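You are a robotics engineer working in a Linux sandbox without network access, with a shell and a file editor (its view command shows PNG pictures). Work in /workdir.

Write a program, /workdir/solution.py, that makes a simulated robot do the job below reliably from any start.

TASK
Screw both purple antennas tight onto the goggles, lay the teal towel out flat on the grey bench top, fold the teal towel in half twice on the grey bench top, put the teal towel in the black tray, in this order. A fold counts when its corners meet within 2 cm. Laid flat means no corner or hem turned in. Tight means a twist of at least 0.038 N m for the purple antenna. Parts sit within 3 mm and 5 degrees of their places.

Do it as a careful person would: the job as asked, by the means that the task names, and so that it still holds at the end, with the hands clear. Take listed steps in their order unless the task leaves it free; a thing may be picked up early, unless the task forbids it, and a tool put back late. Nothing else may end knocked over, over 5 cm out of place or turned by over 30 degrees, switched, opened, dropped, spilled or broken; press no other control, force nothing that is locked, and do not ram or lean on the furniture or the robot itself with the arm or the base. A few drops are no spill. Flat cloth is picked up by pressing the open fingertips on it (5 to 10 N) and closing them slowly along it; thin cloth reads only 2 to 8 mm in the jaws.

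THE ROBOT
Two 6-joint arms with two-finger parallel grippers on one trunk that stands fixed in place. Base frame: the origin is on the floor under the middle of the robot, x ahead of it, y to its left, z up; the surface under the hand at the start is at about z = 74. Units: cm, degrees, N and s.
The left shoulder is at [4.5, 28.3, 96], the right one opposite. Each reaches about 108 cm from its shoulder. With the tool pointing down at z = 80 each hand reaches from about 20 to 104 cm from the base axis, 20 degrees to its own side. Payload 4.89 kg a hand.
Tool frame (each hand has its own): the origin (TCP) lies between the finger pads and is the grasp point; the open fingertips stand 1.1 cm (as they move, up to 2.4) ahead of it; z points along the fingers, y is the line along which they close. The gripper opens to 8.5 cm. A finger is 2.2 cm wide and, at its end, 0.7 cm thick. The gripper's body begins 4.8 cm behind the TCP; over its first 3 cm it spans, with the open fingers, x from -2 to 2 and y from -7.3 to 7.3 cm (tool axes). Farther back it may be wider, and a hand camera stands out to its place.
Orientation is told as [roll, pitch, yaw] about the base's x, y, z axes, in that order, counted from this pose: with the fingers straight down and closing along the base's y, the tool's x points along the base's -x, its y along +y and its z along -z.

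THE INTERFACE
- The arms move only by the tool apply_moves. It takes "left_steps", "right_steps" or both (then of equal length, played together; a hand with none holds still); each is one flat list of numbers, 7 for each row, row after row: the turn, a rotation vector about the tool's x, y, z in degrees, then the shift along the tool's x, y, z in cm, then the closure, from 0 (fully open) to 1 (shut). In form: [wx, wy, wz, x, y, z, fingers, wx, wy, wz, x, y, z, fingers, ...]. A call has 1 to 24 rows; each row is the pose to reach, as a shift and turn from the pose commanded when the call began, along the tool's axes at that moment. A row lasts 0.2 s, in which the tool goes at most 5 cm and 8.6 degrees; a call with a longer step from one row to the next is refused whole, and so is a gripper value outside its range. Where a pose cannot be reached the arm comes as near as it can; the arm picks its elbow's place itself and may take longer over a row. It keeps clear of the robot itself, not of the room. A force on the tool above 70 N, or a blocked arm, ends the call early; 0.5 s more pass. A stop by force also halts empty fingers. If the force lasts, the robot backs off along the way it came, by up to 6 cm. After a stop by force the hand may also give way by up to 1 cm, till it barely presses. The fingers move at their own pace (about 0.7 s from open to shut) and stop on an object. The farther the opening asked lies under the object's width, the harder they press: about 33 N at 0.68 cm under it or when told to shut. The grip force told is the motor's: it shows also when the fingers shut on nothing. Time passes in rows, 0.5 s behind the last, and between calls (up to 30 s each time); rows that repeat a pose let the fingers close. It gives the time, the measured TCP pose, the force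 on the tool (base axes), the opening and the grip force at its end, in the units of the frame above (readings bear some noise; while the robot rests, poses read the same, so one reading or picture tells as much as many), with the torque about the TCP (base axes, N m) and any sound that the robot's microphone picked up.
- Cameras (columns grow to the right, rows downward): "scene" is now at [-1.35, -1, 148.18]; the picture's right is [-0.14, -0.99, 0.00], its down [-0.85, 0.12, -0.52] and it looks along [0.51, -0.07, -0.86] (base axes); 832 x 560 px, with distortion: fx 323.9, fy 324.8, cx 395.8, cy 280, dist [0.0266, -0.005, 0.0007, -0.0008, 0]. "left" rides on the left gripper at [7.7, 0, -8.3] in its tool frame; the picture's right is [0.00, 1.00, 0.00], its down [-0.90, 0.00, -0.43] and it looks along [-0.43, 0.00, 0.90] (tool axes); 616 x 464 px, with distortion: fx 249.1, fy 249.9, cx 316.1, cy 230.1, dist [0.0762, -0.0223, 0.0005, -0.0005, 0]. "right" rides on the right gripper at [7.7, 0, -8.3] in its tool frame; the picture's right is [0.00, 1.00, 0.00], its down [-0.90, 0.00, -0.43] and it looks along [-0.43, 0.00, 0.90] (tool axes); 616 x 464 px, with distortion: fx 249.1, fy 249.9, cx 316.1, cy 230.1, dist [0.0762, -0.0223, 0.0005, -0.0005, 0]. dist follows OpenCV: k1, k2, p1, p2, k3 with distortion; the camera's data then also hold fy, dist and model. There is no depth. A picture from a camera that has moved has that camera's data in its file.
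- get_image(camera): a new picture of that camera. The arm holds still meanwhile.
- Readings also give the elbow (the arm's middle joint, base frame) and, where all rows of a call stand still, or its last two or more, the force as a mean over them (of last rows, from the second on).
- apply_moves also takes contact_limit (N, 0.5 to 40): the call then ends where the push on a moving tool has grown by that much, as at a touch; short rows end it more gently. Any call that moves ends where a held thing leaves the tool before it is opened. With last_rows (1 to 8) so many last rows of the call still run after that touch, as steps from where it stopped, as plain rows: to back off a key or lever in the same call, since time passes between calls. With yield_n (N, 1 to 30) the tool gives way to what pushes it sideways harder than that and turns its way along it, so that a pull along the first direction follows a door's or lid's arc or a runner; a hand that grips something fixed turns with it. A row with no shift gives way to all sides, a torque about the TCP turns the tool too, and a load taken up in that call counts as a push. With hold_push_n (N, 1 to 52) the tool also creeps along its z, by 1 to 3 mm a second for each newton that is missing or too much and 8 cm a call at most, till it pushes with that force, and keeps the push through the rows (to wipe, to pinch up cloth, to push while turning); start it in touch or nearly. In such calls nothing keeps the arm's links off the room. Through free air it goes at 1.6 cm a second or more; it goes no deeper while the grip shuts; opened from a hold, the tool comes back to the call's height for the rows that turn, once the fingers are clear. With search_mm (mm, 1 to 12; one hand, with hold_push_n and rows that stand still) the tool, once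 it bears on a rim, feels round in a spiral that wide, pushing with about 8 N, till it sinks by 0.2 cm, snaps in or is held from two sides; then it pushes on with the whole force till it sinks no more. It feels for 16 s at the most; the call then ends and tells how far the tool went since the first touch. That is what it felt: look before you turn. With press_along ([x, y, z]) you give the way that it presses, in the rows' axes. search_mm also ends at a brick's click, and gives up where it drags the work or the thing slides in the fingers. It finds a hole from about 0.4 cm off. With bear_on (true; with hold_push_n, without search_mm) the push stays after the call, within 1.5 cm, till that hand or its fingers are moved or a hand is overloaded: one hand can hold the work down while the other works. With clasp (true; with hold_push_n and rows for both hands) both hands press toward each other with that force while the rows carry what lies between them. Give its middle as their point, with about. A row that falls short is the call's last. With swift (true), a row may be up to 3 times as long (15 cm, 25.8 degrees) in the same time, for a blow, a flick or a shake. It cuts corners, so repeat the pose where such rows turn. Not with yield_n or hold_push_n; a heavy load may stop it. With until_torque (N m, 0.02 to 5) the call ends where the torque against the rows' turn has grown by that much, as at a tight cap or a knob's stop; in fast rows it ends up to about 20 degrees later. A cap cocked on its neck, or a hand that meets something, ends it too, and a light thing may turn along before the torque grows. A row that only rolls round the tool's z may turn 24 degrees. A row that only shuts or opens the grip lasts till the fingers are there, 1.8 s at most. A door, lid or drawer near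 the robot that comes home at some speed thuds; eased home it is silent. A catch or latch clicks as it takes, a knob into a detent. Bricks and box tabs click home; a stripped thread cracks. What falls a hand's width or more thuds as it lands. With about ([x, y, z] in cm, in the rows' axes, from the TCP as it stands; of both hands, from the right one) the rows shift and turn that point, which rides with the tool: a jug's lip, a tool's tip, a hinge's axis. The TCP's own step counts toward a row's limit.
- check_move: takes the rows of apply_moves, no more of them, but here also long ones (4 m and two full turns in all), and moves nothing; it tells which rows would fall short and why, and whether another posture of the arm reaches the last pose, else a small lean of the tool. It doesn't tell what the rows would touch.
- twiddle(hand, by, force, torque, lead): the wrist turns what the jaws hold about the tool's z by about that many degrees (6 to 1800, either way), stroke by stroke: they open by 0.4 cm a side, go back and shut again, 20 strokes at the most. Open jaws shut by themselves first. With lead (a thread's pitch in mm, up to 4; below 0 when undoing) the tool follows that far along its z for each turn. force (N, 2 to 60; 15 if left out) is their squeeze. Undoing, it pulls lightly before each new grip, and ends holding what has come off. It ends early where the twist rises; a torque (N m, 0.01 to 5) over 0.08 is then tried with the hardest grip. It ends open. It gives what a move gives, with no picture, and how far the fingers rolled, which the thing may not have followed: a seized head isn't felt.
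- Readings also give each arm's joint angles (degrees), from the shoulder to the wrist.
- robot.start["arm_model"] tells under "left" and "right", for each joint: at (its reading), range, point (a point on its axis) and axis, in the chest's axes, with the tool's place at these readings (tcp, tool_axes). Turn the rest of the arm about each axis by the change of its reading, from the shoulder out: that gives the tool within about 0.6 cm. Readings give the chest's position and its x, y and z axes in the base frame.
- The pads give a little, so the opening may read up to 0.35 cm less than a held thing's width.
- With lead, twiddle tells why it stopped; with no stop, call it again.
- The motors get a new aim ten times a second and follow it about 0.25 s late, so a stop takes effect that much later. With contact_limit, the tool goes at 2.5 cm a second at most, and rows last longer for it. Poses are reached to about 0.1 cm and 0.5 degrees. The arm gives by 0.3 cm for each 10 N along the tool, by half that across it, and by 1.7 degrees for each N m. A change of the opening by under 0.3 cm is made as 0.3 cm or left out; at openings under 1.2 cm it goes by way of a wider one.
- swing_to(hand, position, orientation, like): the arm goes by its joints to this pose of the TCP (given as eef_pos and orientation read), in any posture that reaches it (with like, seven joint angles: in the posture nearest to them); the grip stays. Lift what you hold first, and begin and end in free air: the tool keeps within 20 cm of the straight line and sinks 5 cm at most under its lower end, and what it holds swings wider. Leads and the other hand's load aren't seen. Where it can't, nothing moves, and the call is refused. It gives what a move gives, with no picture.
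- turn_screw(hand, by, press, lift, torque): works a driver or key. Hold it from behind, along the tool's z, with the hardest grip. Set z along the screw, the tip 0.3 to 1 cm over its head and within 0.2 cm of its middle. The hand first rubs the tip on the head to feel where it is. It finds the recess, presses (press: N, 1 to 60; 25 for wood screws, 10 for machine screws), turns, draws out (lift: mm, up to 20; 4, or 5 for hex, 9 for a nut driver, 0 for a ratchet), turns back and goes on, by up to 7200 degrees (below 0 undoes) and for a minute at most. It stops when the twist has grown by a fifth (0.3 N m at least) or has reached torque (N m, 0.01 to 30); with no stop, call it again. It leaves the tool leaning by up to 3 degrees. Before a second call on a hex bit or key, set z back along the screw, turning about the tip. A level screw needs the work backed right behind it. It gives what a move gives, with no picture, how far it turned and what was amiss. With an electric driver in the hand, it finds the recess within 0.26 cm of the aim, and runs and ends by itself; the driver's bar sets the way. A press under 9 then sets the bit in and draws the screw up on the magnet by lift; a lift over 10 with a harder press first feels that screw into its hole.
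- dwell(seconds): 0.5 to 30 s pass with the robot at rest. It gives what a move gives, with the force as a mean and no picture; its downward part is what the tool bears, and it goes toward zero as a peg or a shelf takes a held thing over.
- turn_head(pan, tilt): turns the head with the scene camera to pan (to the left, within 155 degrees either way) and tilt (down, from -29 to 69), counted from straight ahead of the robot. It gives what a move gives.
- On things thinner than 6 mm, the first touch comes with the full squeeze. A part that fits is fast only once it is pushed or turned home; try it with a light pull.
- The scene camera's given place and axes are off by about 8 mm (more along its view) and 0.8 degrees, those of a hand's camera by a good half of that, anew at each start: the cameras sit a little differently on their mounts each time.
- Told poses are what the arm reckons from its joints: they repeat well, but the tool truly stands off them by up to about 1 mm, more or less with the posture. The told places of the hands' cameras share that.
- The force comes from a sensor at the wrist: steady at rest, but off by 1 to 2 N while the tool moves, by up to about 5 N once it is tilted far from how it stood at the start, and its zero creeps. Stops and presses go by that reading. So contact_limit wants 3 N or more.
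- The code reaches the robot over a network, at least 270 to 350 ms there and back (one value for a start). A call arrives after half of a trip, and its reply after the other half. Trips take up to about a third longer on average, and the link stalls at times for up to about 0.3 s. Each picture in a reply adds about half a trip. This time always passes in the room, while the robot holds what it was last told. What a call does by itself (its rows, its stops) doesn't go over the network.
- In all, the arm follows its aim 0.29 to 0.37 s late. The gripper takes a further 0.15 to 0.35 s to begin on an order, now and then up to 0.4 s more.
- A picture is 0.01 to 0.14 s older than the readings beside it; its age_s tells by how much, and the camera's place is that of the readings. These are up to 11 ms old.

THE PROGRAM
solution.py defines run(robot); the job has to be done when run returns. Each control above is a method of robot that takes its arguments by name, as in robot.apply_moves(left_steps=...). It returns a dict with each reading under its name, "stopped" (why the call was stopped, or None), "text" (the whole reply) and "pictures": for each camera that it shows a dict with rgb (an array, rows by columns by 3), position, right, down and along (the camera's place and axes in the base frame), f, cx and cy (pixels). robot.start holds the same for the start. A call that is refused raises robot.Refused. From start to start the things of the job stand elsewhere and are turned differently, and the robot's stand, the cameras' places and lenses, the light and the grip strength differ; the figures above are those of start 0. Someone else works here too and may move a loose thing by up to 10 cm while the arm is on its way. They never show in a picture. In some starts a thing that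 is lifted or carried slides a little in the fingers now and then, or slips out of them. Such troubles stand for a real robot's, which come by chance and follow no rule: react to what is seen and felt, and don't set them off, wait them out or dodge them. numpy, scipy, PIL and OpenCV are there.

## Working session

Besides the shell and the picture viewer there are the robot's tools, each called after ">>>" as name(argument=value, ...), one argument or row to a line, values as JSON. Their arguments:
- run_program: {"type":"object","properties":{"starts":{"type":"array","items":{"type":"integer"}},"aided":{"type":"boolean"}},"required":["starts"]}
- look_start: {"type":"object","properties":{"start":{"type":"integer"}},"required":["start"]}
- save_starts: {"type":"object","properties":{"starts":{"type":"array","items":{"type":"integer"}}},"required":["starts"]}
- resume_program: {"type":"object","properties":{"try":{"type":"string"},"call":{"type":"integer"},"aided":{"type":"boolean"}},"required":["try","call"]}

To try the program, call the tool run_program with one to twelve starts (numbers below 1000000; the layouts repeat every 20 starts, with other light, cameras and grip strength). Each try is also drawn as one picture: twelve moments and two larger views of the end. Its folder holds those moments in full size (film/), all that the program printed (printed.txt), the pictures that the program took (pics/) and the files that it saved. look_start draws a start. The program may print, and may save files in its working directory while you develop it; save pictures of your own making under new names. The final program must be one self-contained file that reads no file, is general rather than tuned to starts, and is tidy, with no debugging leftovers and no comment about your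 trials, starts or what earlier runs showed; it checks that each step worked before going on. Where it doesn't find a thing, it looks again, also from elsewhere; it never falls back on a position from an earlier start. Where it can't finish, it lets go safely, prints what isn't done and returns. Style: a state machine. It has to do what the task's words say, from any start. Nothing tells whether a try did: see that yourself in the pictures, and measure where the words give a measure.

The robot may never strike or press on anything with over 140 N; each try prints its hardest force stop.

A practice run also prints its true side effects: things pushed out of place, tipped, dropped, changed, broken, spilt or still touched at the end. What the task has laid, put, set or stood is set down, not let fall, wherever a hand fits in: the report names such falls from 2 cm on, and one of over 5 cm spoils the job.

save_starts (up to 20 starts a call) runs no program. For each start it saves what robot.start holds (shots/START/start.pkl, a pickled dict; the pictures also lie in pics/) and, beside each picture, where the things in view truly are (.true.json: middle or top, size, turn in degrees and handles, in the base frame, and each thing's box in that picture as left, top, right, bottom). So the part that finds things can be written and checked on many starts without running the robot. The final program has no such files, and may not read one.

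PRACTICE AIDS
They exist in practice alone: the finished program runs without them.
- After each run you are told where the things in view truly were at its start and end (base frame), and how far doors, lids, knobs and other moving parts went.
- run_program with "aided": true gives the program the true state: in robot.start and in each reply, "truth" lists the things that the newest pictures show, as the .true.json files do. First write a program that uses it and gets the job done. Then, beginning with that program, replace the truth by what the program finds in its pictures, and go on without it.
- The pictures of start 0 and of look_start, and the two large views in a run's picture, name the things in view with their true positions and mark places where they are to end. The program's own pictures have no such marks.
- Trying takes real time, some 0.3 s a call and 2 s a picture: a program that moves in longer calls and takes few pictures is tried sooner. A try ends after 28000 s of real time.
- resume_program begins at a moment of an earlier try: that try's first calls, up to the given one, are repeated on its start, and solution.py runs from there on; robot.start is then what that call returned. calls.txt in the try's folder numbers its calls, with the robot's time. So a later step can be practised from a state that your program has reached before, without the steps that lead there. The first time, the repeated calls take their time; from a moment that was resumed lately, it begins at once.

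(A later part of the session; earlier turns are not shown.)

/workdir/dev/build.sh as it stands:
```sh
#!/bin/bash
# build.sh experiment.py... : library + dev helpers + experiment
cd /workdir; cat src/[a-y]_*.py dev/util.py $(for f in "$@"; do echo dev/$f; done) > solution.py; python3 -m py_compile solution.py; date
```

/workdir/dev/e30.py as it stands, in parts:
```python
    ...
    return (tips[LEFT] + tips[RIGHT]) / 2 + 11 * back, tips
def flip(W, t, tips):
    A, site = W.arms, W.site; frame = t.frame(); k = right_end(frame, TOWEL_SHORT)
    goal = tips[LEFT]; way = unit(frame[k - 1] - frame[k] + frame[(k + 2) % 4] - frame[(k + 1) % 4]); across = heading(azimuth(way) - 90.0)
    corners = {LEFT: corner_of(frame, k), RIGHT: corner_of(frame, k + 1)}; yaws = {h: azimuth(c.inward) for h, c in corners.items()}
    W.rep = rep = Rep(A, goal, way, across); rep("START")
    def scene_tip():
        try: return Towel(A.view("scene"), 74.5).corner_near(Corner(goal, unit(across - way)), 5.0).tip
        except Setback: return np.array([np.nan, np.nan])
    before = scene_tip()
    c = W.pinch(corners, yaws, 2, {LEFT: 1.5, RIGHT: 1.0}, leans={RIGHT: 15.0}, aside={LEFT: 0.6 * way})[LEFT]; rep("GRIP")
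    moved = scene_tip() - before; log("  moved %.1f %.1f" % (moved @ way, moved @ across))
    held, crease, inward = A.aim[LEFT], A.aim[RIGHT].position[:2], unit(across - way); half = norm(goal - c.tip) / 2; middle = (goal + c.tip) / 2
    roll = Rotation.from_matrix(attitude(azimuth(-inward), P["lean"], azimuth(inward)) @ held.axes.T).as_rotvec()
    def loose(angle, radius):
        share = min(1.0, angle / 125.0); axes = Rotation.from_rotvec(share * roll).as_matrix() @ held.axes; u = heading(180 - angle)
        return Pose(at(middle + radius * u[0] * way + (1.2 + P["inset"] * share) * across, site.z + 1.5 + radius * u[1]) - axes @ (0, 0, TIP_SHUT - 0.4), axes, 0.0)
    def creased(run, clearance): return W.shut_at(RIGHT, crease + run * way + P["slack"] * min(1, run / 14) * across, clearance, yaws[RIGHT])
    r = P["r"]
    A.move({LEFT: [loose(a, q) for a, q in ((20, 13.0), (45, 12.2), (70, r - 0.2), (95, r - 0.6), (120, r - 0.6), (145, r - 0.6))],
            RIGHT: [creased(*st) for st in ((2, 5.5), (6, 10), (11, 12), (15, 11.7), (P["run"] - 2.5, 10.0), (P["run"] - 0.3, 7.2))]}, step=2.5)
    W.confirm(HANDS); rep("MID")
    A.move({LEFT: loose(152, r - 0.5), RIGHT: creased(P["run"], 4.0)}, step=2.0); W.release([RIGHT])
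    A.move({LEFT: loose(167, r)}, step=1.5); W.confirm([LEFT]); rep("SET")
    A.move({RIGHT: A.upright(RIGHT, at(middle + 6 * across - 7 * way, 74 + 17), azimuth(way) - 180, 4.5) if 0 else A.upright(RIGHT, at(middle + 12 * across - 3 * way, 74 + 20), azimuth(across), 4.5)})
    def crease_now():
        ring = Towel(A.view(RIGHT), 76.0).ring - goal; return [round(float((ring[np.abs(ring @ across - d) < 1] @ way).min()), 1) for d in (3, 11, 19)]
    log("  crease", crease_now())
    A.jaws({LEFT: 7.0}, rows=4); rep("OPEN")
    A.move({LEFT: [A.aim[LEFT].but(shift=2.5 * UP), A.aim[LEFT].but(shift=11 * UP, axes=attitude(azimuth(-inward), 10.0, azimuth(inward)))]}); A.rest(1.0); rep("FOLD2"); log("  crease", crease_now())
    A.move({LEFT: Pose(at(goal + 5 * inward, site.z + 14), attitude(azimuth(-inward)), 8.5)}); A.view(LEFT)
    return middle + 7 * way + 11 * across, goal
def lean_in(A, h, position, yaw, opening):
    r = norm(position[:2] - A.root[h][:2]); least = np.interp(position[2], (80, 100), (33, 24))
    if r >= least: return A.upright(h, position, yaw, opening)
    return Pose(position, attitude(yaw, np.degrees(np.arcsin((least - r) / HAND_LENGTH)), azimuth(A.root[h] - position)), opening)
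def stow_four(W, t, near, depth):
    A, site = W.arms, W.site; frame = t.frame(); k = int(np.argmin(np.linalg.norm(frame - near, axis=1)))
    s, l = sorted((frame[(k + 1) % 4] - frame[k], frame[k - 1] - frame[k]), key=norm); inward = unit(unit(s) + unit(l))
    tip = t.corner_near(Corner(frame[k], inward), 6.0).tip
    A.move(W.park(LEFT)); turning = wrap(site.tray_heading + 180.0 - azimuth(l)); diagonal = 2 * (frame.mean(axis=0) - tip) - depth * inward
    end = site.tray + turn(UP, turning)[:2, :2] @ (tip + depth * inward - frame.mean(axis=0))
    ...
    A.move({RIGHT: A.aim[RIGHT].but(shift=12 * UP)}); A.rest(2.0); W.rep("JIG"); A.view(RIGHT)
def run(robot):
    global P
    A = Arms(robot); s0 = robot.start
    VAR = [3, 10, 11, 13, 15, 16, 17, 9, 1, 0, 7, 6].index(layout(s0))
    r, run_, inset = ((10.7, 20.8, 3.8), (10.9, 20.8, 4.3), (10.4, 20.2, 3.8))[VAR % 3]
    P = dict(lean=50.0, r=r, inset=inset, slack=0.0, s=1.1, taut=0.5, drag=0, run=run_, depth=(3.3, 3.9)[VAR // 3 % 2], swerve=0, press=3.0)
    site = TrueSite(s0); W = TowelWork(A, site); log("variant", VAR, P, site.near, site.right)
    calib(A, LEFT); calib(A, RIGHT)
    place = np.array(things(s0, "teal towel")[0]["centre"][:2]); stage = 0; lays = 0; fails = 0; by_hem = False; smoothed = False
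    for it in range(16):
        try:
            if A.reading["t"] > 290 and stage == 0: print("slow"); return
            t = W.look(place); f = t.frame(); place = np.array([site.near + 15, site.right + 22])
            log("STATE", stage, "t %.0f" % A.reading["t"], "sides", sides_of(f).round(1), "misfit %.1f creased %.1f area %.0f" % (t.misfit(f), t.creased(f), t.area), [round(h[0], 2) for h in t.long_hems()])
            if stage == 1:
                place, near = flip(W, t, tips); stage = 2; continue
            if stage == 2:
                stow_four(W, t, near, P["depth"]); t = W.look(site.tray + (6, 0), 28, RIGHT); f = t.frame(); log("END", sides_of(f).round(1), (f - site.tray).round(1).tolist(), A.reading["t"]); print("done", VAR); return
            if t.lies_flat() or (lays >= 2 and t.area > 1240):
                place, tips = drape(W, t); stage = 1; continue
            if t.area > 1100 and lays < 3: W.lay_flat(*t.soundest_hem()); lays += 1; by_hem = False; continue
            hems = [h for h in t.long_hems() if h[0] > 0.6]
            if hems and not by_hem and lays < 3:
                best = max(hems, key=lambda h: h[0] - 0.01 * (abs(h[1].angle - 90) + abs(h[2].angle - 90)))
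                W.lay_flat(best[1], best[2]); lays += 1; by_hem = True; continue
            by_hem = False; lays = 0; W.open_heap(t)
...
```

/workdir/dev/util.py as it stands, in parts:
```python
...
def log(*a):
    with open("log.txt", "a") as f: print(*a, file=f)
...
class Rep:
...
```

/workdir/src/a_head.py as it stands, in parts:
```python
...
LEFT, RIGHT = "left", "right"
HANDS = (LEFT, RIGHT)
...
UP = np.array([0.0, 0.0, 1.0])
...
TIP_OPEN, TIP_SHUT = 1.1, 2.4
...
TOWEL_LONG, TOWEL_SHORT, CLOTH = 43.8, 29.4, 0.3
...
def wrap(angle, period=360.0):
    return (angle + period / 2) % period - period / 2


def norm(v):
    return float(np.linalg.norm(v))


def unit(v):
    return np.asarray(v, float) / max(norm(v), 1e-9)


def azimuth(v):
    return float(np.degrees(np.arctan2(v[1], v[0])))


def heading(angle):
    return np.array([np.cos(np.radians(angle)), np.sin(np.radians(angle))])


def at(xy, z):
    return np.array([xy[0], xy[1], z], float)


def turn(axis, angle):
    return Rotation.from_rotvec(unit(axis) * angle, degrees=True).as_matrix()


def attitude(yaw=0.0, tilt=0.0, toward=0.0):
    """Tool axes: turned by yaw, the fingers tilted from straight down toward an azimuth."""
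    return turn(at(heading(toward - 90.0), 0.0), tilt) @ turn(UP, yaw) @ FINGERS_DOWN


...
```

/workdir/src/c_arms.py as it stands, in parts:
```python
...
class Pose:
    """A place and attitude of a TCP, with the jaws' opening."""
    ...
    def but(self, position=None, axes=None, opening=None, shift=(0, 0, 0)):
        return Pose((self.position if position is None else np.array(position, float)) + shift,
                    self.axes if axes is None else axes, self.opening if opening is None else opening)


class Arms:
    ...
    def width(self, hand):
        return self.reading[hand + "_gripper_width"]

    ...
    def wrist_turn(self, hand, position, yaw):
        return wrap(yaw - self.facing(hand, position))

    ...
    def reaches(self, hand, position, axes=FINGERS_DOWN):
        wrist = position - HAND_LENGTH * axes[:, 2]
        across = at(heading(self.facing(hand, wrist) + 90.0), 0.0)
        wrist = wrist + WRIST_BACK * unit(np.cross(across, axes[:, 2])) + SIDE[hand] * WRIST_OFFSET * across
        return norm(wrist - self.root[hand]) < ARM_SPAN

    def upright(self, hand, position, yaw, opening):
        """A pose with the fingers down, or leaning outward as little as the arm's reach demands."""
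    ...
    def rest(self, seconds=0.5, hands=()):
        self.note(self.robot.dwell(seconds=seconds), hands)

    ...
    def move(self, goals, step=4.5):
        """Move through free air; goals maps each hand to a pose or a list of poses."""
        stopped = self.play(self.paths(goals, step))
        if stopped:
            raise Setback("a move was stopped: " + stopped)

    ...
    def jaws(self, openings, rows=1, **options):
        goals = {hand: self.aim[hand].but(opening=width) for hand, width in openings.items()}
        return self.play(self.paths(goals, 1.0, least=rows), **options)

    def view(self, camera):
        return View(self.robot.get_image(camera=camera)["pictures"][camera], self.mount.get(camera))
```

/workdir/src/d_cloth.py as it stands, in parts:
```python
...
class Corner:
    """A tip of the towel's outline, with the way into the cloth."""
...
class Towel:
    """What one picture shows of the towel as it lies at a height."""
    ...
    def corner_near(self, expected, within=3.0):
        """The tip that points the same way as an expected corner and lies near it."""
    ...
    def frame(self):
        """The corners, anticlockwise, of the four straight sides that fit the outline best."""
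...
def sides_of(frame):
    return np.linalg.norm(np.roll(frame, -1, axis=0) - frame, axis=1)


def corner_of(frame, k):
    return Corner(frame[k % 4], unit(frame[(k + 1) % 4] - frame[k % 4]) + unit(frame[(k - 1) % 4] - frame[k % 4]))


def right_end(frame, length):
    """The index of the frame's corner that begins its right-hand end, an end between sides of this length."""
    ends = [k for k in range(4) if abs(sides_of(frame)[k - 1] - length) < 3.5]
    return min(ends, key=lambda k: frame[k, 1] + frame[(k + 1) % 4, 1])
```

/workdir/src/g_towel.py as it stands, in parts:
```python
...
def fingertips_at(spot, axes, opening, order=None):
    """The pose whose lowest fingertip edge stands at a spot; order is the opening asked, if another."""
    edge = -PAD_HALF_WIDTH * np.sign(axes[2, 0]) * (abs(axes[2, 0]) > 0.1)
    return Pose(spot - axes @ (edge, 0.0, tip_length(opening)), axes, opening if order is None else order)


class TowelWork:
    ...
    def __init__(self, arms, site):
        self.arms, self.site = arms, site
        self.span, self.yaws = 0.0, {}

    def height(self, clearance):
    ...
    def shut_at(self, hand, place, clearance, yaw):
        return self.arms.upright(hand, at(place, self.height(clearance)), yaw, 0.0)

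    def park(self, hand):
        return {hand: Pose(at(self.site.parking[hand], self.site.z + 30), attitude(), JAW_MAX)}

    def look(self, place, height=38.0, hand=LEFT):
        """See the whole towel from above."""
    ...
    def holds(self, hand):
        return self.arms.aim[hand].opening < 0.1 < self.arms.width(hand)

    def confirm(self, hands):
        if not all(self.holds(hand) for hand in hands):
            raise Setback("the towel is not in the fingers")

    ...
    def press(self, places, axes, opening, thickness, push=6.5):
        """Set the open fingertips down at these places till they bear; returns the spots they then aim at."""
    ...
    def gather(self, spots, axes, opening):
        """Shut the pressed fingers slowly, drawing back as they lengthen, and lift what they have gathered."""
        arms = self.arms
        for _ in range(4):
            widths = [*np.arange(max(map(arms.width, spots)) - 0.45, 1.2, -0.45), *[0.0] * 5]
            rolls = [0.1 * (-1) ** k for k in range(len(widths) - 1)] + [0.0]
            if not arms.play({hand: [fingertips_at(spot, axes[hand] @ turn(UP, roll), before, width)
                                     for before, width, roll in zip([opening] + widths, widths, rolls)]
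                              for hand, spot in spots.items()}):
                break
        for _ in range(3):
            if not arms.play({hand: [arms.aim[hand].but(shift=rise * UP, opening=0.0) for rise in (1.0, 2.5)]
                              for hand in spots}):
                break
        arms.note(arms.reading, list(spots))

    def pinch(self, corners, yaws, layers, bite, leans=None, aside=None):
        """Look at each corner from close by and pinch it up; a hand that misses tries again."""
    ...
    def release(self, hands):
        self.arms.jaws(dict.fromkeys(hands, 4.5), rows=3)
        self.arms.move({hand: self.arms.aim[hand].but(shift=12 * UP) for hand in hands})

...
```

View /workdir/v/a.png

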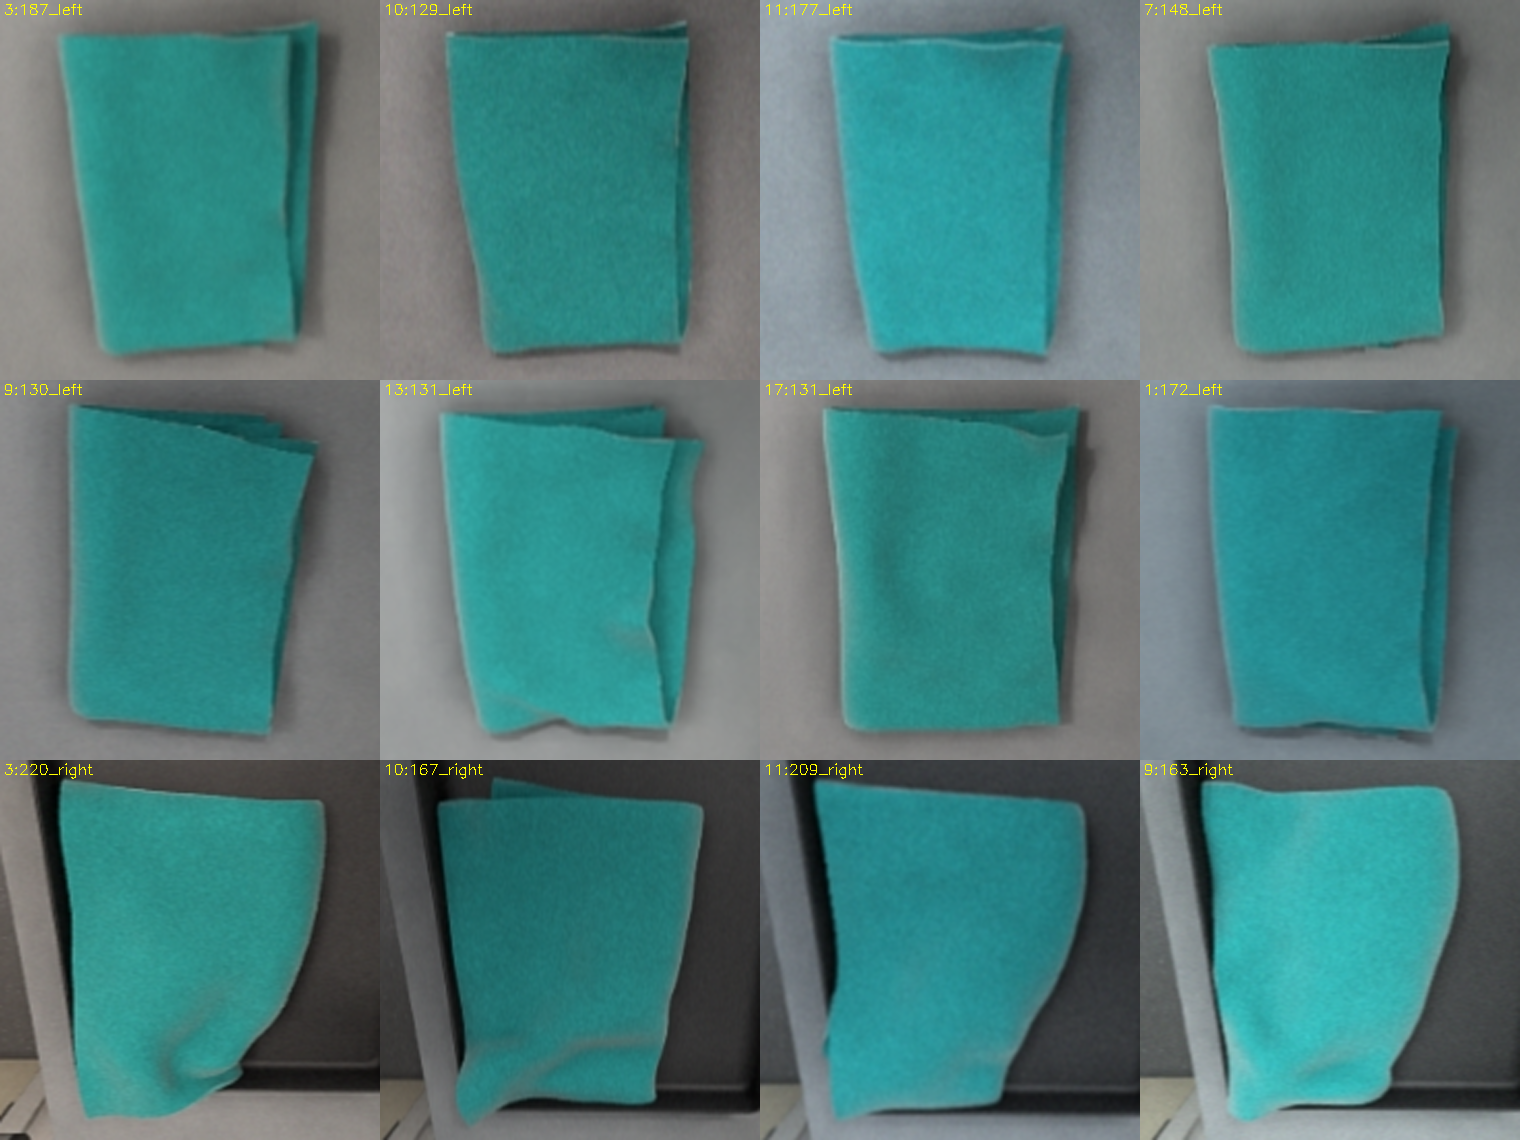

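```bash
cd /workdir; python3 - <<'EOF'
e=open('dev/e30.py').read()
i=e.index('def flip('); j=e.index('def run(')
new='''def flip(W, t, tips):
    A, site = W.arms, W.site; frame = t.frame(); k = right_end(frame, TOWEL_SHORT)
    goal = tips[LEFT]; way = unit(frame[k - 1] - frame[k] + frame[(k + 2) % 4] - frame[(k + 1) % 4]); across = heading(azimuth(way) - 90.0)
    corners = {LEFT: corner_of(frame, k), RIGHT: corner_of(frame, k + 1)}; yaws = {h: azimuth(c.inward) for h, c in corners.items()}
    W.rep = rep = Rep(A, goal, way, across); rep("START")
    c = W.pinch(corners, yaws, 2, {LEFT: 1.5, RIGHT: 1.0}, leans={RIGHT: 15.0}, aside={LEFT: 0.6 * way})[LEFT]; rep("GRIP")
    held, crease, inward = A.aim[LEFT], A.aim[RIGHT].position[:2], unit(across - way); middle = (goal + c.tip) / 2
    roll = Rotation.from_matrix(attitude(azimuth(-inward) + 14, 50.0, azimuth(inward) + 14) @ held.axes.T).as_rotvec()
    def loose(angle, radius):
        share = min(1.0, angle / 125.0); axes = Rotation.from_rotvec(share * roll).as_matrix() @ held.axes; u = heading(180 - angle); late = np.clip((angle - 70) / 90, 0, 1)
        return Pose(at(middle + (radius * u[0] + late * P["over"][0]) * way + (1.2 + 3.0 * share + late * P["over"][1]) * across, site.z + 1.5 + radius * u[1]) - axes @ (0, 0, TIP_SHUT - 0.4), axes, 0.0)
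    def creased(run, clearance): return W.shut_at(RIGHT, crease + run * way, clearance, yaws[RIGHT])
    r = 11.2
    A.move({LEFT: [loose(a, q) for a, q in ((20, 13.0), (45, 12.2), (70, r - 0.2), (95, r - 0.6), (120, r - 0.6), (145, r - 0.6))],
            RIGHT: [creased(*st) for st in ((2, 5.5), (6, 10), (11, 12), (15, 11.7), (P["run"] - 2.5, 10.0), (P["run"] - 0.3, 7.2))]}, step=2.5)
    W.confirm(HANDS)
    A.move({LEFT: loose(152, r - 0.5), RIGHT: creased(P["run"], 4.0)}, step=2.0); W.release([RIGHT])
    A.move({LEFT: loose(167, r)}, step=1.5); W.confirm([LEFT])
    A.jaws({LEFT: 7.0}, rows=4)
    slant = heading(azimuth(inward) + 22); yaw = azimuth(slant); expected = goal + 5.5 * way + 3.0 * across
    A.move({LEFT: [A.aim[LEFT].but(shift=2.5 * UP), A.aim[LEFT].but(shift=11 * UP, axes=attitude(azimuth(-inward), 10.0, azimuth(inward)))], RIGHT: A.upright(RIGHT, at(middle + 14 * across - 16 * way, 74 + 22), azimuth(way), 8.5)}); rep("FLIP")
    slant = heading(azimuth(inward) - 22); yaw = azimuth(slant)
    c = W.pinch({LEFT: Corner(expected, slant)}, {LEFT: yaw}, 2, P["bite"])[LEFT]; rep("REGRIP")
    yaw += 14; depth = P["bite"] * heading(yaw)
    A.move({LEFT: [W.shut_at(LEFT, goal + a * way + b * across, h, yaw) for a, b, h in ((2.0, 4.5, 7.0), (P["back"], 5.0, 10.0))]}, step=2.5); W.confirm([LEFT]); rep("BACK")
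    low = Towel(A.view(LEFT), site.z + 0.7).corner_near(Corner(goal, inward), 5.0).tip; log("  low %.1f %.1f" % ((low - goal) @ way, (low - goal) @ across))
    A.move({LEFT: [W.shut_at(LEFT, low + depth + run * heading(azimuth(inward) - 15), h, yaw) for run, h in ((3.5, 6.5), (1.0, 3.0), (0.0, 1.4))]}, step=1.5); rep("LAID")
    W.release([LEFT]); A.rest(1.0); rep("FOLD2"); A.view(LEFT)
    return middle + 7 * way + 11 * across, goal
def stow_four(W, t, near, depth):
    A, site = W.arms, W.site; frame = t.frame(); k = int(np.argmin(np.linalg.norm(frame - near, axis=1)))
    s, l = sorted((frame[(k + 1) % 4] - frame[k], frame[k - 1] - frame[k]), key=norm); inward = unit(unit(s) + unit(l))
    tip = t.corner_near(Corner(frame[k], inward), 6.0).tip
    A.move(W.park(LEFT)); turning = wrap(site.tray_heading - azimuth(l)); diagonal = 2 * (frame.mean(axis=0) - tip) - depth * inward
    end = site.tray + turn(UP, turning)[:2, :2] @ (tip + depth * inward - frame.mean(axis=0))
    length = norm(diagonal); trail = heading(azimuth(diagonal) + turning); start = end + length * trail
    yaw = min((azimuth(inward), azimuth(inward) + 180), key=lambda y: max(abs(A.wrist_turn(RIGHT, p, y + d)) for p, d in ((tip, 0), (start, turning), (end, turning))))
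    W.squeeze = P["squeeze"]
    c = W.pinch({RIGHT: Corner(tip, inward)}, {RIGHT: yaw}, 4, {RIGHT: depth})[RIGHT]; grip = c.tip + depth * inward; W.rep("SGRIP")
    def at_(place, clearance, tilt, d=0.0, opening=P["squeeze"]):
        for tilt in range(int(tilt), -5, -5):
            pose = fingertips_at(at(place, site.z + clearance), attitude(yaw + d, tilt, azimuth(-inward) + d), opening)
            if A.reaches(RIGHT, pose.position, pose.axes): break
        log("    tilt", tilt); return pose
    T = P["tilt"]
    A.move({RIGHT: [at_(grip + (-1, 0), 6, 0.35 * T), at_(grip + (-3, -2), 14, 0.7 * T), at_(grip + (-3, -6), 24, T), at_(grip + (-1, -10), length + 11, T)]}, step=3.0); W.rep("HANG")
    A.move({RIGHT: [at_(start - 2 * trail, length + 11, T, turning), at_(start, length + 2, T, turning)]}, step=3.5); W.rep("OVER")
    A.move({RIGHT: [at_(place, clearance, tilt, turning) for place, clearance, tilt in ((start - 6 * trail, length - 5, T), (end + 6 * trail, 8, 35), (end + 1.5 * trail, 3, 30), (end, 0.7, 28))]}, step=2.5)
    W.rep.o = end - depth * heading(azimuth(inward) + turning); W.rep.w, W.rep.a = heading(azimuth(W.rep.w) + turning), heading(azimuth(W.rep.a) + turning)
    W.rep("STOWED"); A.jaws({RIGHT: min(8.5, 2 * depth + 1.0)}, rows=4)
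    out = -heading(azimuth(inward) + turning); nook = site.tray + np.sign(out) * (14.0, 10.5)
    A.move({RIGHT: [A.aim[RIGHT].but(shift=5 * UP), at_(W.rep.o - 4 * out, 14, 28, turning, 8.5)]}); tip = Towel(A.view(RIGHT), 76.0).corner_near(Corner(W.rep.o, -out), 6.0).tip
    W.rep.o = nook; W.rep("NOOK"); log("  tip", (tip - nook).round(1))
    axes = {RIGHT: at_(end, 3, 28, turning).axes}; A.jaws({RIGHT: 4.0})
    spot = W.press({RIGHT: tip - 11.0 * out}, axes, 4.0, 2.6, 3.0)[RIGHT]
    A.move({RIGHT: fingertips_at(spot + at(nook - tip + 2.2 * out, 0), axes[RIGHT], 4.0)}, step=0.8)
    A.move({RIGHT: A.aim[RIGHT].but(shift=12 * UP)}); A.rest(1.0); W.rep("JIG"); A.view(RIGHT)
'''
e=e[:i]+new+e[j:]
i=e.index('    r, run_, inset'); j=e.index('    site = TrueSite')
e=e[:i]+'''    P = dict(over=(4.3, 3.6), bite=1.3, back=(-7.0, -4.0)[VAR // 2 % 2], s=1.0, taut=0.5, run=(21.0, 20.0)[VAR // 6], depth=3.5, tilt=70, squeeze=(0.0, 1.8)[VAR % 2])
'''+e[j:]
e=e.replace('''stow_four(W, t, near, P["depth"]); t = W.look(site.tray + (6, 0), 28, RIGHT); f = t.frame(); log("END", sides_of(f).round(1), (f - site.tray).round(1).tolist(), A.reading["t"]); print''','''stow_four(W, t, near, P["depth"]); print''')
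open('dev/e31.py','w').write(e)
s=open('src/g_towel.py').read()
s=s.replace('''        self.span, self.yaws = 0.0, {}
''','''        self.span, self.yaws, self.squeeze = 0.0, {}, 0.0
''')
s=s.replace('return self.arms.aim[hand].opening < 0.1 < self.arms.width(hand)','return self.arms.aim[hand].opening < self.squeeze + 0.1 and self.arms.width(hand) > 0.1')
s=s.replace('''widths = [*np.arange(max(map(arms.width, spots)) - 0.45, 1.2, -0.45), *[0.0] * 5]''','''widths = [*np.arange(max(map(arms.width, spots)) - 0.45, max(1.2, self.squeeze + 0.3), -0.45), *[self.squeeze] * 5]''')
s=s.replace('''but(shift=rise * UP, opening=0.0) for rise in (1.0, 2.5)]''','''but(shift=rise * UP, opening=self.squeeze) for rise in (1.0, 2.5)]''')
open('src/g_towel.py','w').write(s)
EOF
python3 - <<'EOF'
import numpy as np
way=np.array([0,1.]);across=np.array([1.,0]);inw=(across-way)/2**.5
print(np.degrees(np.arctan2(inw[1],inw[0])))
EOF
dev/build.sh e31.py
```

```text
-45.0
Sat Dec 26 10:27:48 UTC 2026
```

```bash
cd /workdir; sed -i 's/attitude(azimuth(-inward) + 14, 50.0, azimuth(inward) + 14)/attitude(azimuth(-inward) - 14, 50.0, azimuth(inward) - 14)/' dev/e31.py; dev/build.sh e31.py
```

```text
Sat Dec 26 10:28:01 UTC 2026
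```

>>> run_program(
  starts=[3,10,11,13,15,16,17,9,1,0,7,6],
  aided=true,
)

```text
start 3: the program ran to its end; ended at 321 s after 146 calls; force stops 1, the hardest at 70 N; side effects: none; picture: runs/042_start3/film.png
truly, at the start (base frame, cm): video goggles middle [45.1, -24.2, 76.6], turned 64.0 degrees; purple antenna middle [64.5, -30.9, 74.8], turned -63.0 degrees; purple antenna middle [68.3, -25.8, 74.8], turned 150.0 degrees; teal towel middle [61.2, -1.1, 76.6], its own corners [[60.4, 1.2, 74.3], [52.7, -9.6, 74.7], [68.4, -9.6, 74.8], [55.0, 10.9, 76.0]], 23% lying open; grey bench top top [64.9, 16.0, 74.0], turned -90.0 degrees; black tray top [48.9, -51.8, 74.4], turned -90.0 degrees; antenna holder middle [58.9, -29.0, 74.9], turned -90.0 degrees; black tray middle [48.9, -51.8, 75.7], turned -90.0 degrees
truly, at the end (base frame, cm): video goggles middle [45.1, -24.2, 76.6], turned 64.0 degrees; purple antenna middle [64.5, -30.9, 74.8], turned -63.0 degrees; purple antenna middle [68.3, -25.8, 74.8], turned 150.0 degrees; teal towel middle [43.8, -48.3, 76.1], its own corners [[35.3, -41.4, 76.6], [35.3, -42.5, 75.2], [36.2, -42.1, 75.5], [35.0, -41.6, 74.7]], 21% lying open; grey bench top top [64.9, 16.0, 74.0], turned -90.0 degrees; black tray top [48.9, -51.8, 74.4], turned -90.0 degrees; black tray middle [48.9, -51.8, 75.7], turned -90.0 degrees; antenna holder middle [58.9, -29.0, 74.9], turned -90.0 degrees; folded orange t-shirt middle [49.3, 78.2, 77.1], turned -89.0 degrees; folded orange t-shirt middle [50.2, 78.7, 75.0], turned -91.0 degrees
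done 0

start 10: the program ran to its end; ended at 428 s after 197 calls; force stops 1, the hardest at 70 N; side effects: none; picture: runs/042_start10/film.png
truly, at the start (base frame, cm): video goggles middle [47.6, -18.3, 76.6], turned -73.0 degrees; purple antenna middle [70.5, -28.8, 74.8], turned 92.0 degrees; purple antenna middle [62.9, -32.0, 74.8], turned -2.0 degrees; teal towel middle [59.3, 8.0, 76.6], its own corners [[56.9, 11.1, 74.3], [52.6, -2.2, 74.7], [64.9, 13.5, 74.4], [52.4, 19.3, 74.3]], 25% lying open; grey bench top top [69.9, 21.0, 74.0], turned -90.0 degrees; black tray top [53.9, -46.8, 74.4], turned -90.0 degrees; antenna holder middle [63.9, -24.0, 74.9], turned -90.0 degrees; black tray middle [53.9, -46.8, 75.7], turned -90.0 degrees
truly, at the end (base frame, cm): video goggles middle [47.6, -18.3, 76.6], turned -73.0 degrees; purple antenna middle [70.5, -28.8, 74.8], turned 92.0 degrees; purple antenna middle [62.9, -32.0, 74.8], turned -2.0 degrees; teal towel middle [49.8, -42.9, 76.3], its own corners [[39.9, -37.4, 75.4], [40.4, -36.9, 74.7], [48.2, -42.5, 74.7], [40.0, -36.4, 75.4]], 21% lying open; grey bench top top [69.9, 21.0, 74.0], turned -90.0 degrees; black tray top [53.9, -46.8, 74.4], turned -90.0 degrees; black tray middle [53.9, -46.8, 75.7], turned -90.0 degrees; antenna holder middle [63.9, -24.0, 74.9], turned -90.0 degrees; folded orange t-shirt middle [54.4, 83.2, 77.1], turned -89.0 degrees
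done 1

start 11: the program ran to its end; ended at 313 s after 156 calls; force stops 0; side effects: none; picture: runs/042_start11/film.png
truly, at the start (base frame, cm): video goggles middle [46.4, -28.5, 76.6], turned -39.0 degrees; purple antenna middle [67.4, -41.8, 74.8], turned 39.0 degrees; purple antenna middle [60.3, -33.3, 74.8], turned 178.0 degrees; teal towel middle [56.3, -2.4, 76.4], its own corners [[55.4, 1.5, 74.3], [49.9, -11.6, 74.5], [63.7, -10.6, 77.6], [49.2, 11.2, 74.3]], 25% lying open; grey bench top top [69.9, 11.0, 74.0], turned -90.0 degrees; black tray top [53.9, -56.8, 74.4], turned -90.0 degrees; antenna holder middle [63.9, -34.0, 74.9], turned -90.0 degrees; black tray middle [53.9, -56.8, 75.7], turned -90.0 degrees
truly, at the end (base frame, cm): video goggles middle [46.4, -28.5, 76.6], turned -39.0 degrees; purple antenna middle [67.4, -41.8, 74.8], turned 39.0 degrees; purple antenna middle [60.3, -33.3, 74.8], turned 178.0 degrees; teal towel middle [53.9, 9.7, 74.3], its own corners [[41.3, -12.2, 74.3], [69.4, -11.0, 74.6], [68.7, 31.1, 74.3], [39.6, 31.4, 74.3]], 97% lying open; grey bench top top [69.9, 11.0, 74.0], turned -90.0 degrees; antenna holder middle [63.9, -34.0, 74.9], turned -90.0 degrees
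slow

start 13: the program ran to its end; ended at 290 s after 134 calls; force stops 1, the hardest at 70 N; side effects: none; picture: runs/042_start13/film.png
truly, at the start (base frame, cm): video goggles middle [43.9, -18.8, 76.6], turned 122.0 degrees; purple antenna middle [66.5, -29.8, 74.8], turned 18.0 degrees; purple antenna middle [67.0, -21.3, 74.8], turned 93.0 degrees; teal towel middle [55.8, 8.0, 76.5], its own corners [[54.5, 11.2, 74.3], [48.4, -1.1, 74.6], [63.2, -0.5, 75.5], [49.0, 21.0, 74.3]], 25% lying open; grey bench top top [64.9, 21.0, 74.0], turned -90.0 degrees; black tray top [48.9, -46.8, 74.4], turned -90.0 degrees; antenna holder middle [58.9, -24.0, 74.9], turned -90.0 degrees; black tray middle [48.9, -46.8, 75.7], turned -90.0 degrees
truly, at the end (base frame, cm): video goggles middle [43.9, -18.8, 76.6], turned 122.0 degrees; purple antenna middle [66.5, -29.8, 74.8], turned 18.0 degrees; purple antenna middle [67.0, -21.3, 74.8], turned 93.0 degrees; teal towel middle [42.5, -42.4, 76.6], its own corners [[34.2, -34.6, 79.6], [35.0, -36.4, 76.5], [35.8, -36.4, 74.7], [33.4, -35.8, 81.1]], 20% lying open; grey bench top top [64.9, 21.0, 74.0], turned -90.0 degrees; black tray top [48.9, -46.8, 74.4], turned -90.0 degrees; black tray middle [48.9, -46.8, 75.7], turned -90.0 degrees; antenna holder middle [58.9, -24.0, 74.9], turned -90.0 degrees; folded orange t-shirt middle [49.4, 83.2, 77.1], turned -89.0 degrees
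done 3

start 15: the program ran to its end; ended at 286 s after 131 calls; force stops 1, the hardest at 70 N; side effects: none; picture: runs/042_start15/film.png
truly, at the start (base frame, cm): video goggles middle [31.9, -14.1, 76.6], turned 59.0 degrees; purple antenna middle [37.7, -31.7, 74.8], turned -1.0 degrees; purple antenna middle [30.6, -32.5, 74.8], turned 91.0 degrees; teal towel middle [50.1, 7.8, 76.4], its own corners [[48.9, 10.1, 74.3], [41.2, -0.4, 74.9], [56.9, -1.1, 77.0], [43.2, 17.7, 74.3]], 25% lying open; grey bench top top [54.9, 21.0, 74.0], turned -90.0 degrees; black tray top [38.9, -46.8, 74.4], turned -90.0 degrees; antenna holder middle [48.9, -24.0, 74.9], turned -90.0 degrees; black tray middle [38.9, -46.8, 75.7], turned -90.0 degrees
truly, at the end (base frame, cm): video goggles middle [31.9, -14.1, 76.6], turned 59.0 degrees; purple antenna middle [37.7, -31.7, 74.8], turned -1.0 degrees; purple antenna middle [30.6, -32.5, 74.8], turned 91.0 degrees; teal towel middle [34.0, -43.5, 76.4], its own corners [[25.0, -37.4, 74.7], [25.0, -38.7, 74.7], [33.7, -38.4, 74.7], [25.0, -36.4, 77.1]], 22% lying open; grey bench top top [54.9, 21.0, 74.0], turned -90.0 degrees; black tray top [38.9, -46.8, 74.4], turned -90.0 degrees; black tray middle [38.9, -46.8, 75.7], turned -90.0 degrees; antenna holder middle [48.9, -24.0, 74.9], turned -90.0 degrees; folded orange t-shirt middle [40.2, 83.7, 75.0], turned -91.0 degrees
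done 4

start 16: the program ran to its end; ended at 279 s after 136 calls; force stops 1, the hardest at 70 N; side effects: none; picture: runs/042_start16/film.png
truly, at the start (base frame, cm): video goggles middle [39.0, -25.7, 76.6], turned 105.0 degrees; purple antenna middle [56.0, -24.4, 74.8], turned -120.0 degrees; purple antenna middle [48.7, -41.6, 74.8], turned 94.0 degrees; teal towel middle [45.8, -9.3, 76.7], its own corners [[45.2, -7.4, 74.3], [36.9, -17.2, 74.8], [54.7, -9.9, 76.0], [40.6, 4.2, 74.3]], 23% lying open; grey bench top top [59.9, 11.0, 74.0], turned -90.0 degrees; black tray top [43.9, -56.8, 74.4], turned -90.0 degrees; black tray middle [43.9, -56.8, 75.7], turned -90.0 degrees; antenna holder middle [53.9, -34.0, 74.9], turned -90.0 degrees
truly, at the end (base frame, cm): video goggles middle [39.0, -25.7, 76.6], turned 105.0 degrees; purple antenna middle [56.0, -24.4, 74.8], turned -120.0 degrees; purple antenna middle [48.7, -41.6, 74.8], turned 94.0 degrees; teal towel middle [39.1, -53.7, 75.9], its own corners [[30.0, -47.1, 76.5], [30.6, -47.2, 74.7], [30.0, -49.2, 75.0], [30.0, -46.4, 76.7]], 23% lying open; grey bench top top [59.9, 11.0, 74.0], turned -90.0 degrees; black tray top [43.9, -56.8, 74.4], turned -90.0 degrees; black tray middle [43.9, -56.8, 75.7], turned -90.0 degrees; antenna holder middle [53.9, -34.0, 74.9], turned -90.0 degrees; folded orange t-shirt middle [44.3, 73.2, 77.1], turned -89.0 degrees; folded orange t-shirt middle [45.2, 73.7, 75.0], turned -91.0 degrees
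done 5

start 17: the program ran to its end; ended at 298 s after 146 calls; force stops 1, the hardest at 70 N; side effects: none; picture: runs/042_start17/film.png
truly, at the start (base frame, cm): video goggles middle [35.4, -25.6, 76.6], turned 1.0 degrees; purple antenna middle [46.6, -14.6, 74.8], turned 60.0 degrees; purple antenna middle [57.6, -21.0, 74.8], turned 7.0 degrees; teal towel middle [53.0, -1.1, 76.6], its own corners [[52.4, 1.2, 74.3], [44.0, -9.0, 74.7], [60.8, -0.2, 75.3], [49.3, 14.2, 74.3]], 25% lying open; grey bench top top [59.9, 21.0, 74.0], turned -90.0 degrees; black tray top [43.9, -46.8, 74.4], turned -90.0 degrees; antenna holder middle [53.9, -24.0, 74.9], turned -90.0 degrees; black tray middle [43.9, -46.8, 75.7], turned -90.0 degrees
truly, at the end (base frame, cm): video goggles middle [35.4, -25.6, 76.6], turned 1.0 degrees; purple antenna middle [46.6, -14.6, 74.8], turned 60.0 degrees; purple antenna middle [57.6, -21.0, 74.8], turned 7.0 degrees; teal towel middle [38.3, -42.8, 76.5], its own corners [[28.2, -37.5, 80.2], [30.0, -36.4, 77.3], [29.9, -36.3, 76.8], [28.9, -37.3, 80.6]], 21% lying open; grey bench top top [59.9, 21.0, 74.0], turned -90.0 degrees; black tray top [43.8, -46.7, 74.4], turned -90.0 degrees; black tray middle [43.8, -46.7, 75.7], turned -90.0 degrees; antenna holder middle [53.9, -24.0, 74.9], turned -90.0 degrees; folded orange t-shirt middle [44.3, 83.2, 77.1], turned -89.0 degrees; folded orange t-shirt middle [45.2, 83.7, 75.0], turned -91.0 degrees
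done 6

start 9: the program ran to its end; ended at 359 s after 164 calls; force stops 1, the hardest at 70 N; side effects: none; picture: runs/042_start9/film.png
truly, at the start (base frame, cm): video goggles middle [41.3, -12.8, 76.6], turned 125.0 degrees; purple antenna middle [65.5, -11.7, 74.8], turned -101.0 degrees; purple antenna middle [65.2, -23.1, 74.8], turned -47.0 degrees; teal towel middle [59.8, 7.8, 76.5], its own corners [[59.6, 10.8, 74.3], [50.8, 0.2, 74.6], [67.2, 10.9, 75.0], [56.1, 22.1, 74.3]], 24% lying open; grey bench top top [64.9, 26.0, 74.0], turned -90.0 degrees; black tray top [48.9, -41.8, 74.4], turned -90.0 degrees; antenna holder middle [58.9, -19.0, 74.9], turned -90.0 degrees; black tray middle [48.9, -41.8, 75.7], turned -90.0 degrees
truly, at the end (base frame, cm): video goggles middle [41.3, -12.8, 76.6], turned 125.0 degrees; purple antenna middle [65.5, -11.7, 74.8], turned -101.0 degrees; purple antenna middle [65.2, -23.1, 74.8], turned -47.0 degrees; teal towel middle [43.6, -39.0, 76.3], its own corners [[34.9, -31.9, 77.6], [37.4, -39.1, 74.7], [35.2, -31.4, 74.7], [35.0, -31.3, 77.2]], 23% lying open; grey bench top top [64.9, 26.0, 74.0], turned -90.0 degrees; black tray middle [48.9, -41.8, 75.7], turned -90.0 degrees; antenna holder middle [58.9, -19.0, 74.9], turned -90.0 degrees
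done 7

start 1: the program ran to its end; ended at 361 s after 164 calls; force stops 0; side effects: none; picture: runs/042_start1/film.png
truly, at the start (base frame, cm): video goggles middle [41.7, -35.2, 76.6], turned 88.0 degrees; purple antenna middle [50.4, -43.4, 74.8], turned 168.0 degrees; purple antenna middle [33.3, -27.5, 74.8], turned -95.0 degrees; teal towel middle [51.1, -10.5, 76.5], its own corners [[49.5, -8.0, 74.3], [43.7, -19.6, 74.9], [57.8, -6.9, 74.3], [43.0, 0.7, 74.3]], 24% lying open; grey bench top top [59.9, 11.0, 74.0], turned -90.0 degrees; black tray top [43.9, -56.8, 74.4], turned -90.0 degrees; antenna holder middle [53.9, -34.0, 74.9], turned -90.0 degrees; black tray middle [43.9, -56.8, 75.7], turned -90.0 degrees
truly, at the end (base frame, cm): video goggles middle [41.7, -35.2, 76.6], turned 88.0 degrees; purple antenna middle [50.4, -43.4, 74.8], turned 168.0 degrees; purple antenna middle [33.3, -27.5, 74.8], turned -95.0 degrees; teal towel middle [40.6, -54.0, 76.5], its own corners [[30.0, -46.4, 77.0], [45.7, -51.5, 74.6], [30.4, -46.5, 75.7], [31.1, -46.4, 74.7]], 21% lying open; grey bench top top [59.9, 11.0, 74.0], turned -90.0 degrees; black tray top [43.9, -56.8, 74.4], turned -90.0 degrees; black tray middle [43.9, -56.8, 75.7], turned -90.0 degrees; antenna holder middle [53.9, -34.0, 74.9], turned -90.0 degrees; folded orange t-shirt middle [44.3, 73.2, 77.1], turned -89.0 degrees; folded orange t-shirt middle [45.2, 73.7, 75.0], turned -91.0 degrees
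done 8

start 0: the program ran to its end; ended at 312 s after 152 calls; force stops 0; side effects: none; picture: runs/042_start0/film.png
truly, at the start (base frame, cm): video goggles middle [31.5, -10.3, 76.6], turned 123.0 degrees; purple antenna middle [56.8, -22.8, 74.8], turned 45.0 degrees; purple antenna middle [51.7, -28.4, 74.8], turned 152.0 degrees; teal towel middle [47.5, 4.2, 76.1], its own corners [[45.8, 6.1, 74.3], [38.9, -5.5, 74.7], [64.9, 5.4, 74.3], [40.1, 15.3, 75.2]], 32% lying open; grey bench top top [54.9, 26.0, 74.0], turned -90.0 degrees; black tray top [38.9, -41.8, 74.4], turned -90.0 degrees; antenna holder middle [48.9, -19.0, 74.9], turned -90.0 degrees; black tray middle [38.9, -41.8, 75.7], turned -90.0 degrees
truly, at the end (base frame, cm): video goggles middle [31.5, -10.3, 76.6], turned 123.0 degrees; purple antenna middle [56.8, -22.8, 74.8], turned 45.0 degrees; purple antenna middle [51.7, -28.4, 74.8], turned 152.0 degrees; teal towel middle [34.1, -39.3, 76.7], its own corners [[25.6, -31.4, 77.2], [25.2, -31.4, 76.2], [24.9, -30.9, 78.0], [35.8, -32.0, 74.7]], 20% lying open; grey bench top top [54.9, 26.0, 74.0], turned -90.0 degrees; black tray top [38.9, -41.8, 74.4], turned -90.0 degrees; black tray middle [38.9, -41.8, 75.7], turned -90.0 degrees; antenna holder middle [48.9, -19.0, 74.9], turned -90.0 degrees
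done 9

start 7: the program ran to its end; ended at 433 s after 201 calls; force stops 1, the hardest at 70 N; side effects: none; picture: runs/042_start7/film.png
truly, at the start (base frame, cm): video goggles middle [40.3, -16.4, 76.6], turned -66.0 degrees; purple antenna middle [61.2, -15.4, 74.8], turned -148.0 degrees; purple antenna middle [63.6, -30.1, 74.8], turned 36.0 degrees; teal towel middle [56.4, -2.0, 76.4], its own corners [[54.9, 0.9, 74.3], [48.9, -10.9, 75.0], [63.9, -0.2, 74.3], [48.6, 9.6, 74.3]], 24% lying open; grey bench top top [64.9, 21.0, 74.0], turned -90.0 degrees; black tray top [48.9, -46.8, 74.4], turned -90.0 degrees; antenna holder middle [58.9, -24.0, 74.9], turned -90.0 degrees; black tray middle [48.9, -46.8, 75.7], turned -90.0 degrees
truly, at the end (base frame, cm): video goggles middle [40.3, -16.4, 76.6], turned -66.0 degrees; purple antenna middle [61.2, -15.4, 74.8], turned -148.0 degrees; purple antenna middle [63.6, -30.1, 74.8], turned 36.0 degrees; teal towel middle [42.6, -42.7, 76.6], its own corners [[33.5, -36.8, 78.7], [34.8, -35.6, 78.6], [35.0, -36.4, 76.2], [33.7, -35.7, 79.5]], 19% lying open; grey bench top top [64.9, 21.0, 74.0], turned -90.0 degrees; black tray top [48.9, -46.8, 74.4], turned -90.0 degrees; black tray middle [48.9, -46.8, 75.7], turned -90.0 degrees; antenna holder middle [58.9, -24.0, 74.9], turned -90.0 degrees; folded orange t-shirt middle [49.4, 83.2, 77.1], turned -89.0 degrees
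done 10

start 6: the program ran to its end; ended at 306 s after 153 calls; force stops 1, the hardest at 70 N; side effects: pit towel is still touched; picture: runs/042_start6/film.png
truly, at the start (base frame, cm): video goggles middle [35.1, -13.2, 76.6], turned -1.0 degrees; purple antenna middle [56.4, -17.9, 74.8], turned -121.0 degrees; purple antenna middle [54.5, -13.9, 74.8], turned -132.0 degrees; teal towel middle [47.1, 2.4, 76.3], its own corners [[46.2, 4.3, 74.3], [39.3, -5.7, 74.6], [57.4, -4.8, 77.1], [40.4, 15.1, 74.3]], 24% lying open; grey bench top top [54.9, 26.0, 74.0], turned -90.0 degrees; black tray top [38.9, -41.8, 74.4], turned -90.0 degrees; antenna holder middle [48.9, -19.0, 74.9], turned -90.0 degrees; black tray middle [38.9, -41.8, 75.7], turned -90.0 degrees
truly, at the end (base frame, cm): video goggles middle [35.1, -13.2, 76.6], turned -1.0 degrees; purple antenna middle [56.4, -17.9, 74.8], turned -121.0 degrees; purple antenna middle [54.5, -13.9, 74.8], turned -132.0 degrees; teal towel middle [63.7, 31.0, 75.3], its own corners [[54.8, 38.8, 74.9], [53.4, 37.1, 75.8], [53.5, 38.2, 75.8], [53.9, 37.1, 74.3]], 26% lying open; grey bench top top [54.9, 26.0, 74.0], turned -90.0 degrees; black tray top [38.9, -41.8, 74.4], turned -90.0 degrees
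setback 2 the fingers met something on their way d
```

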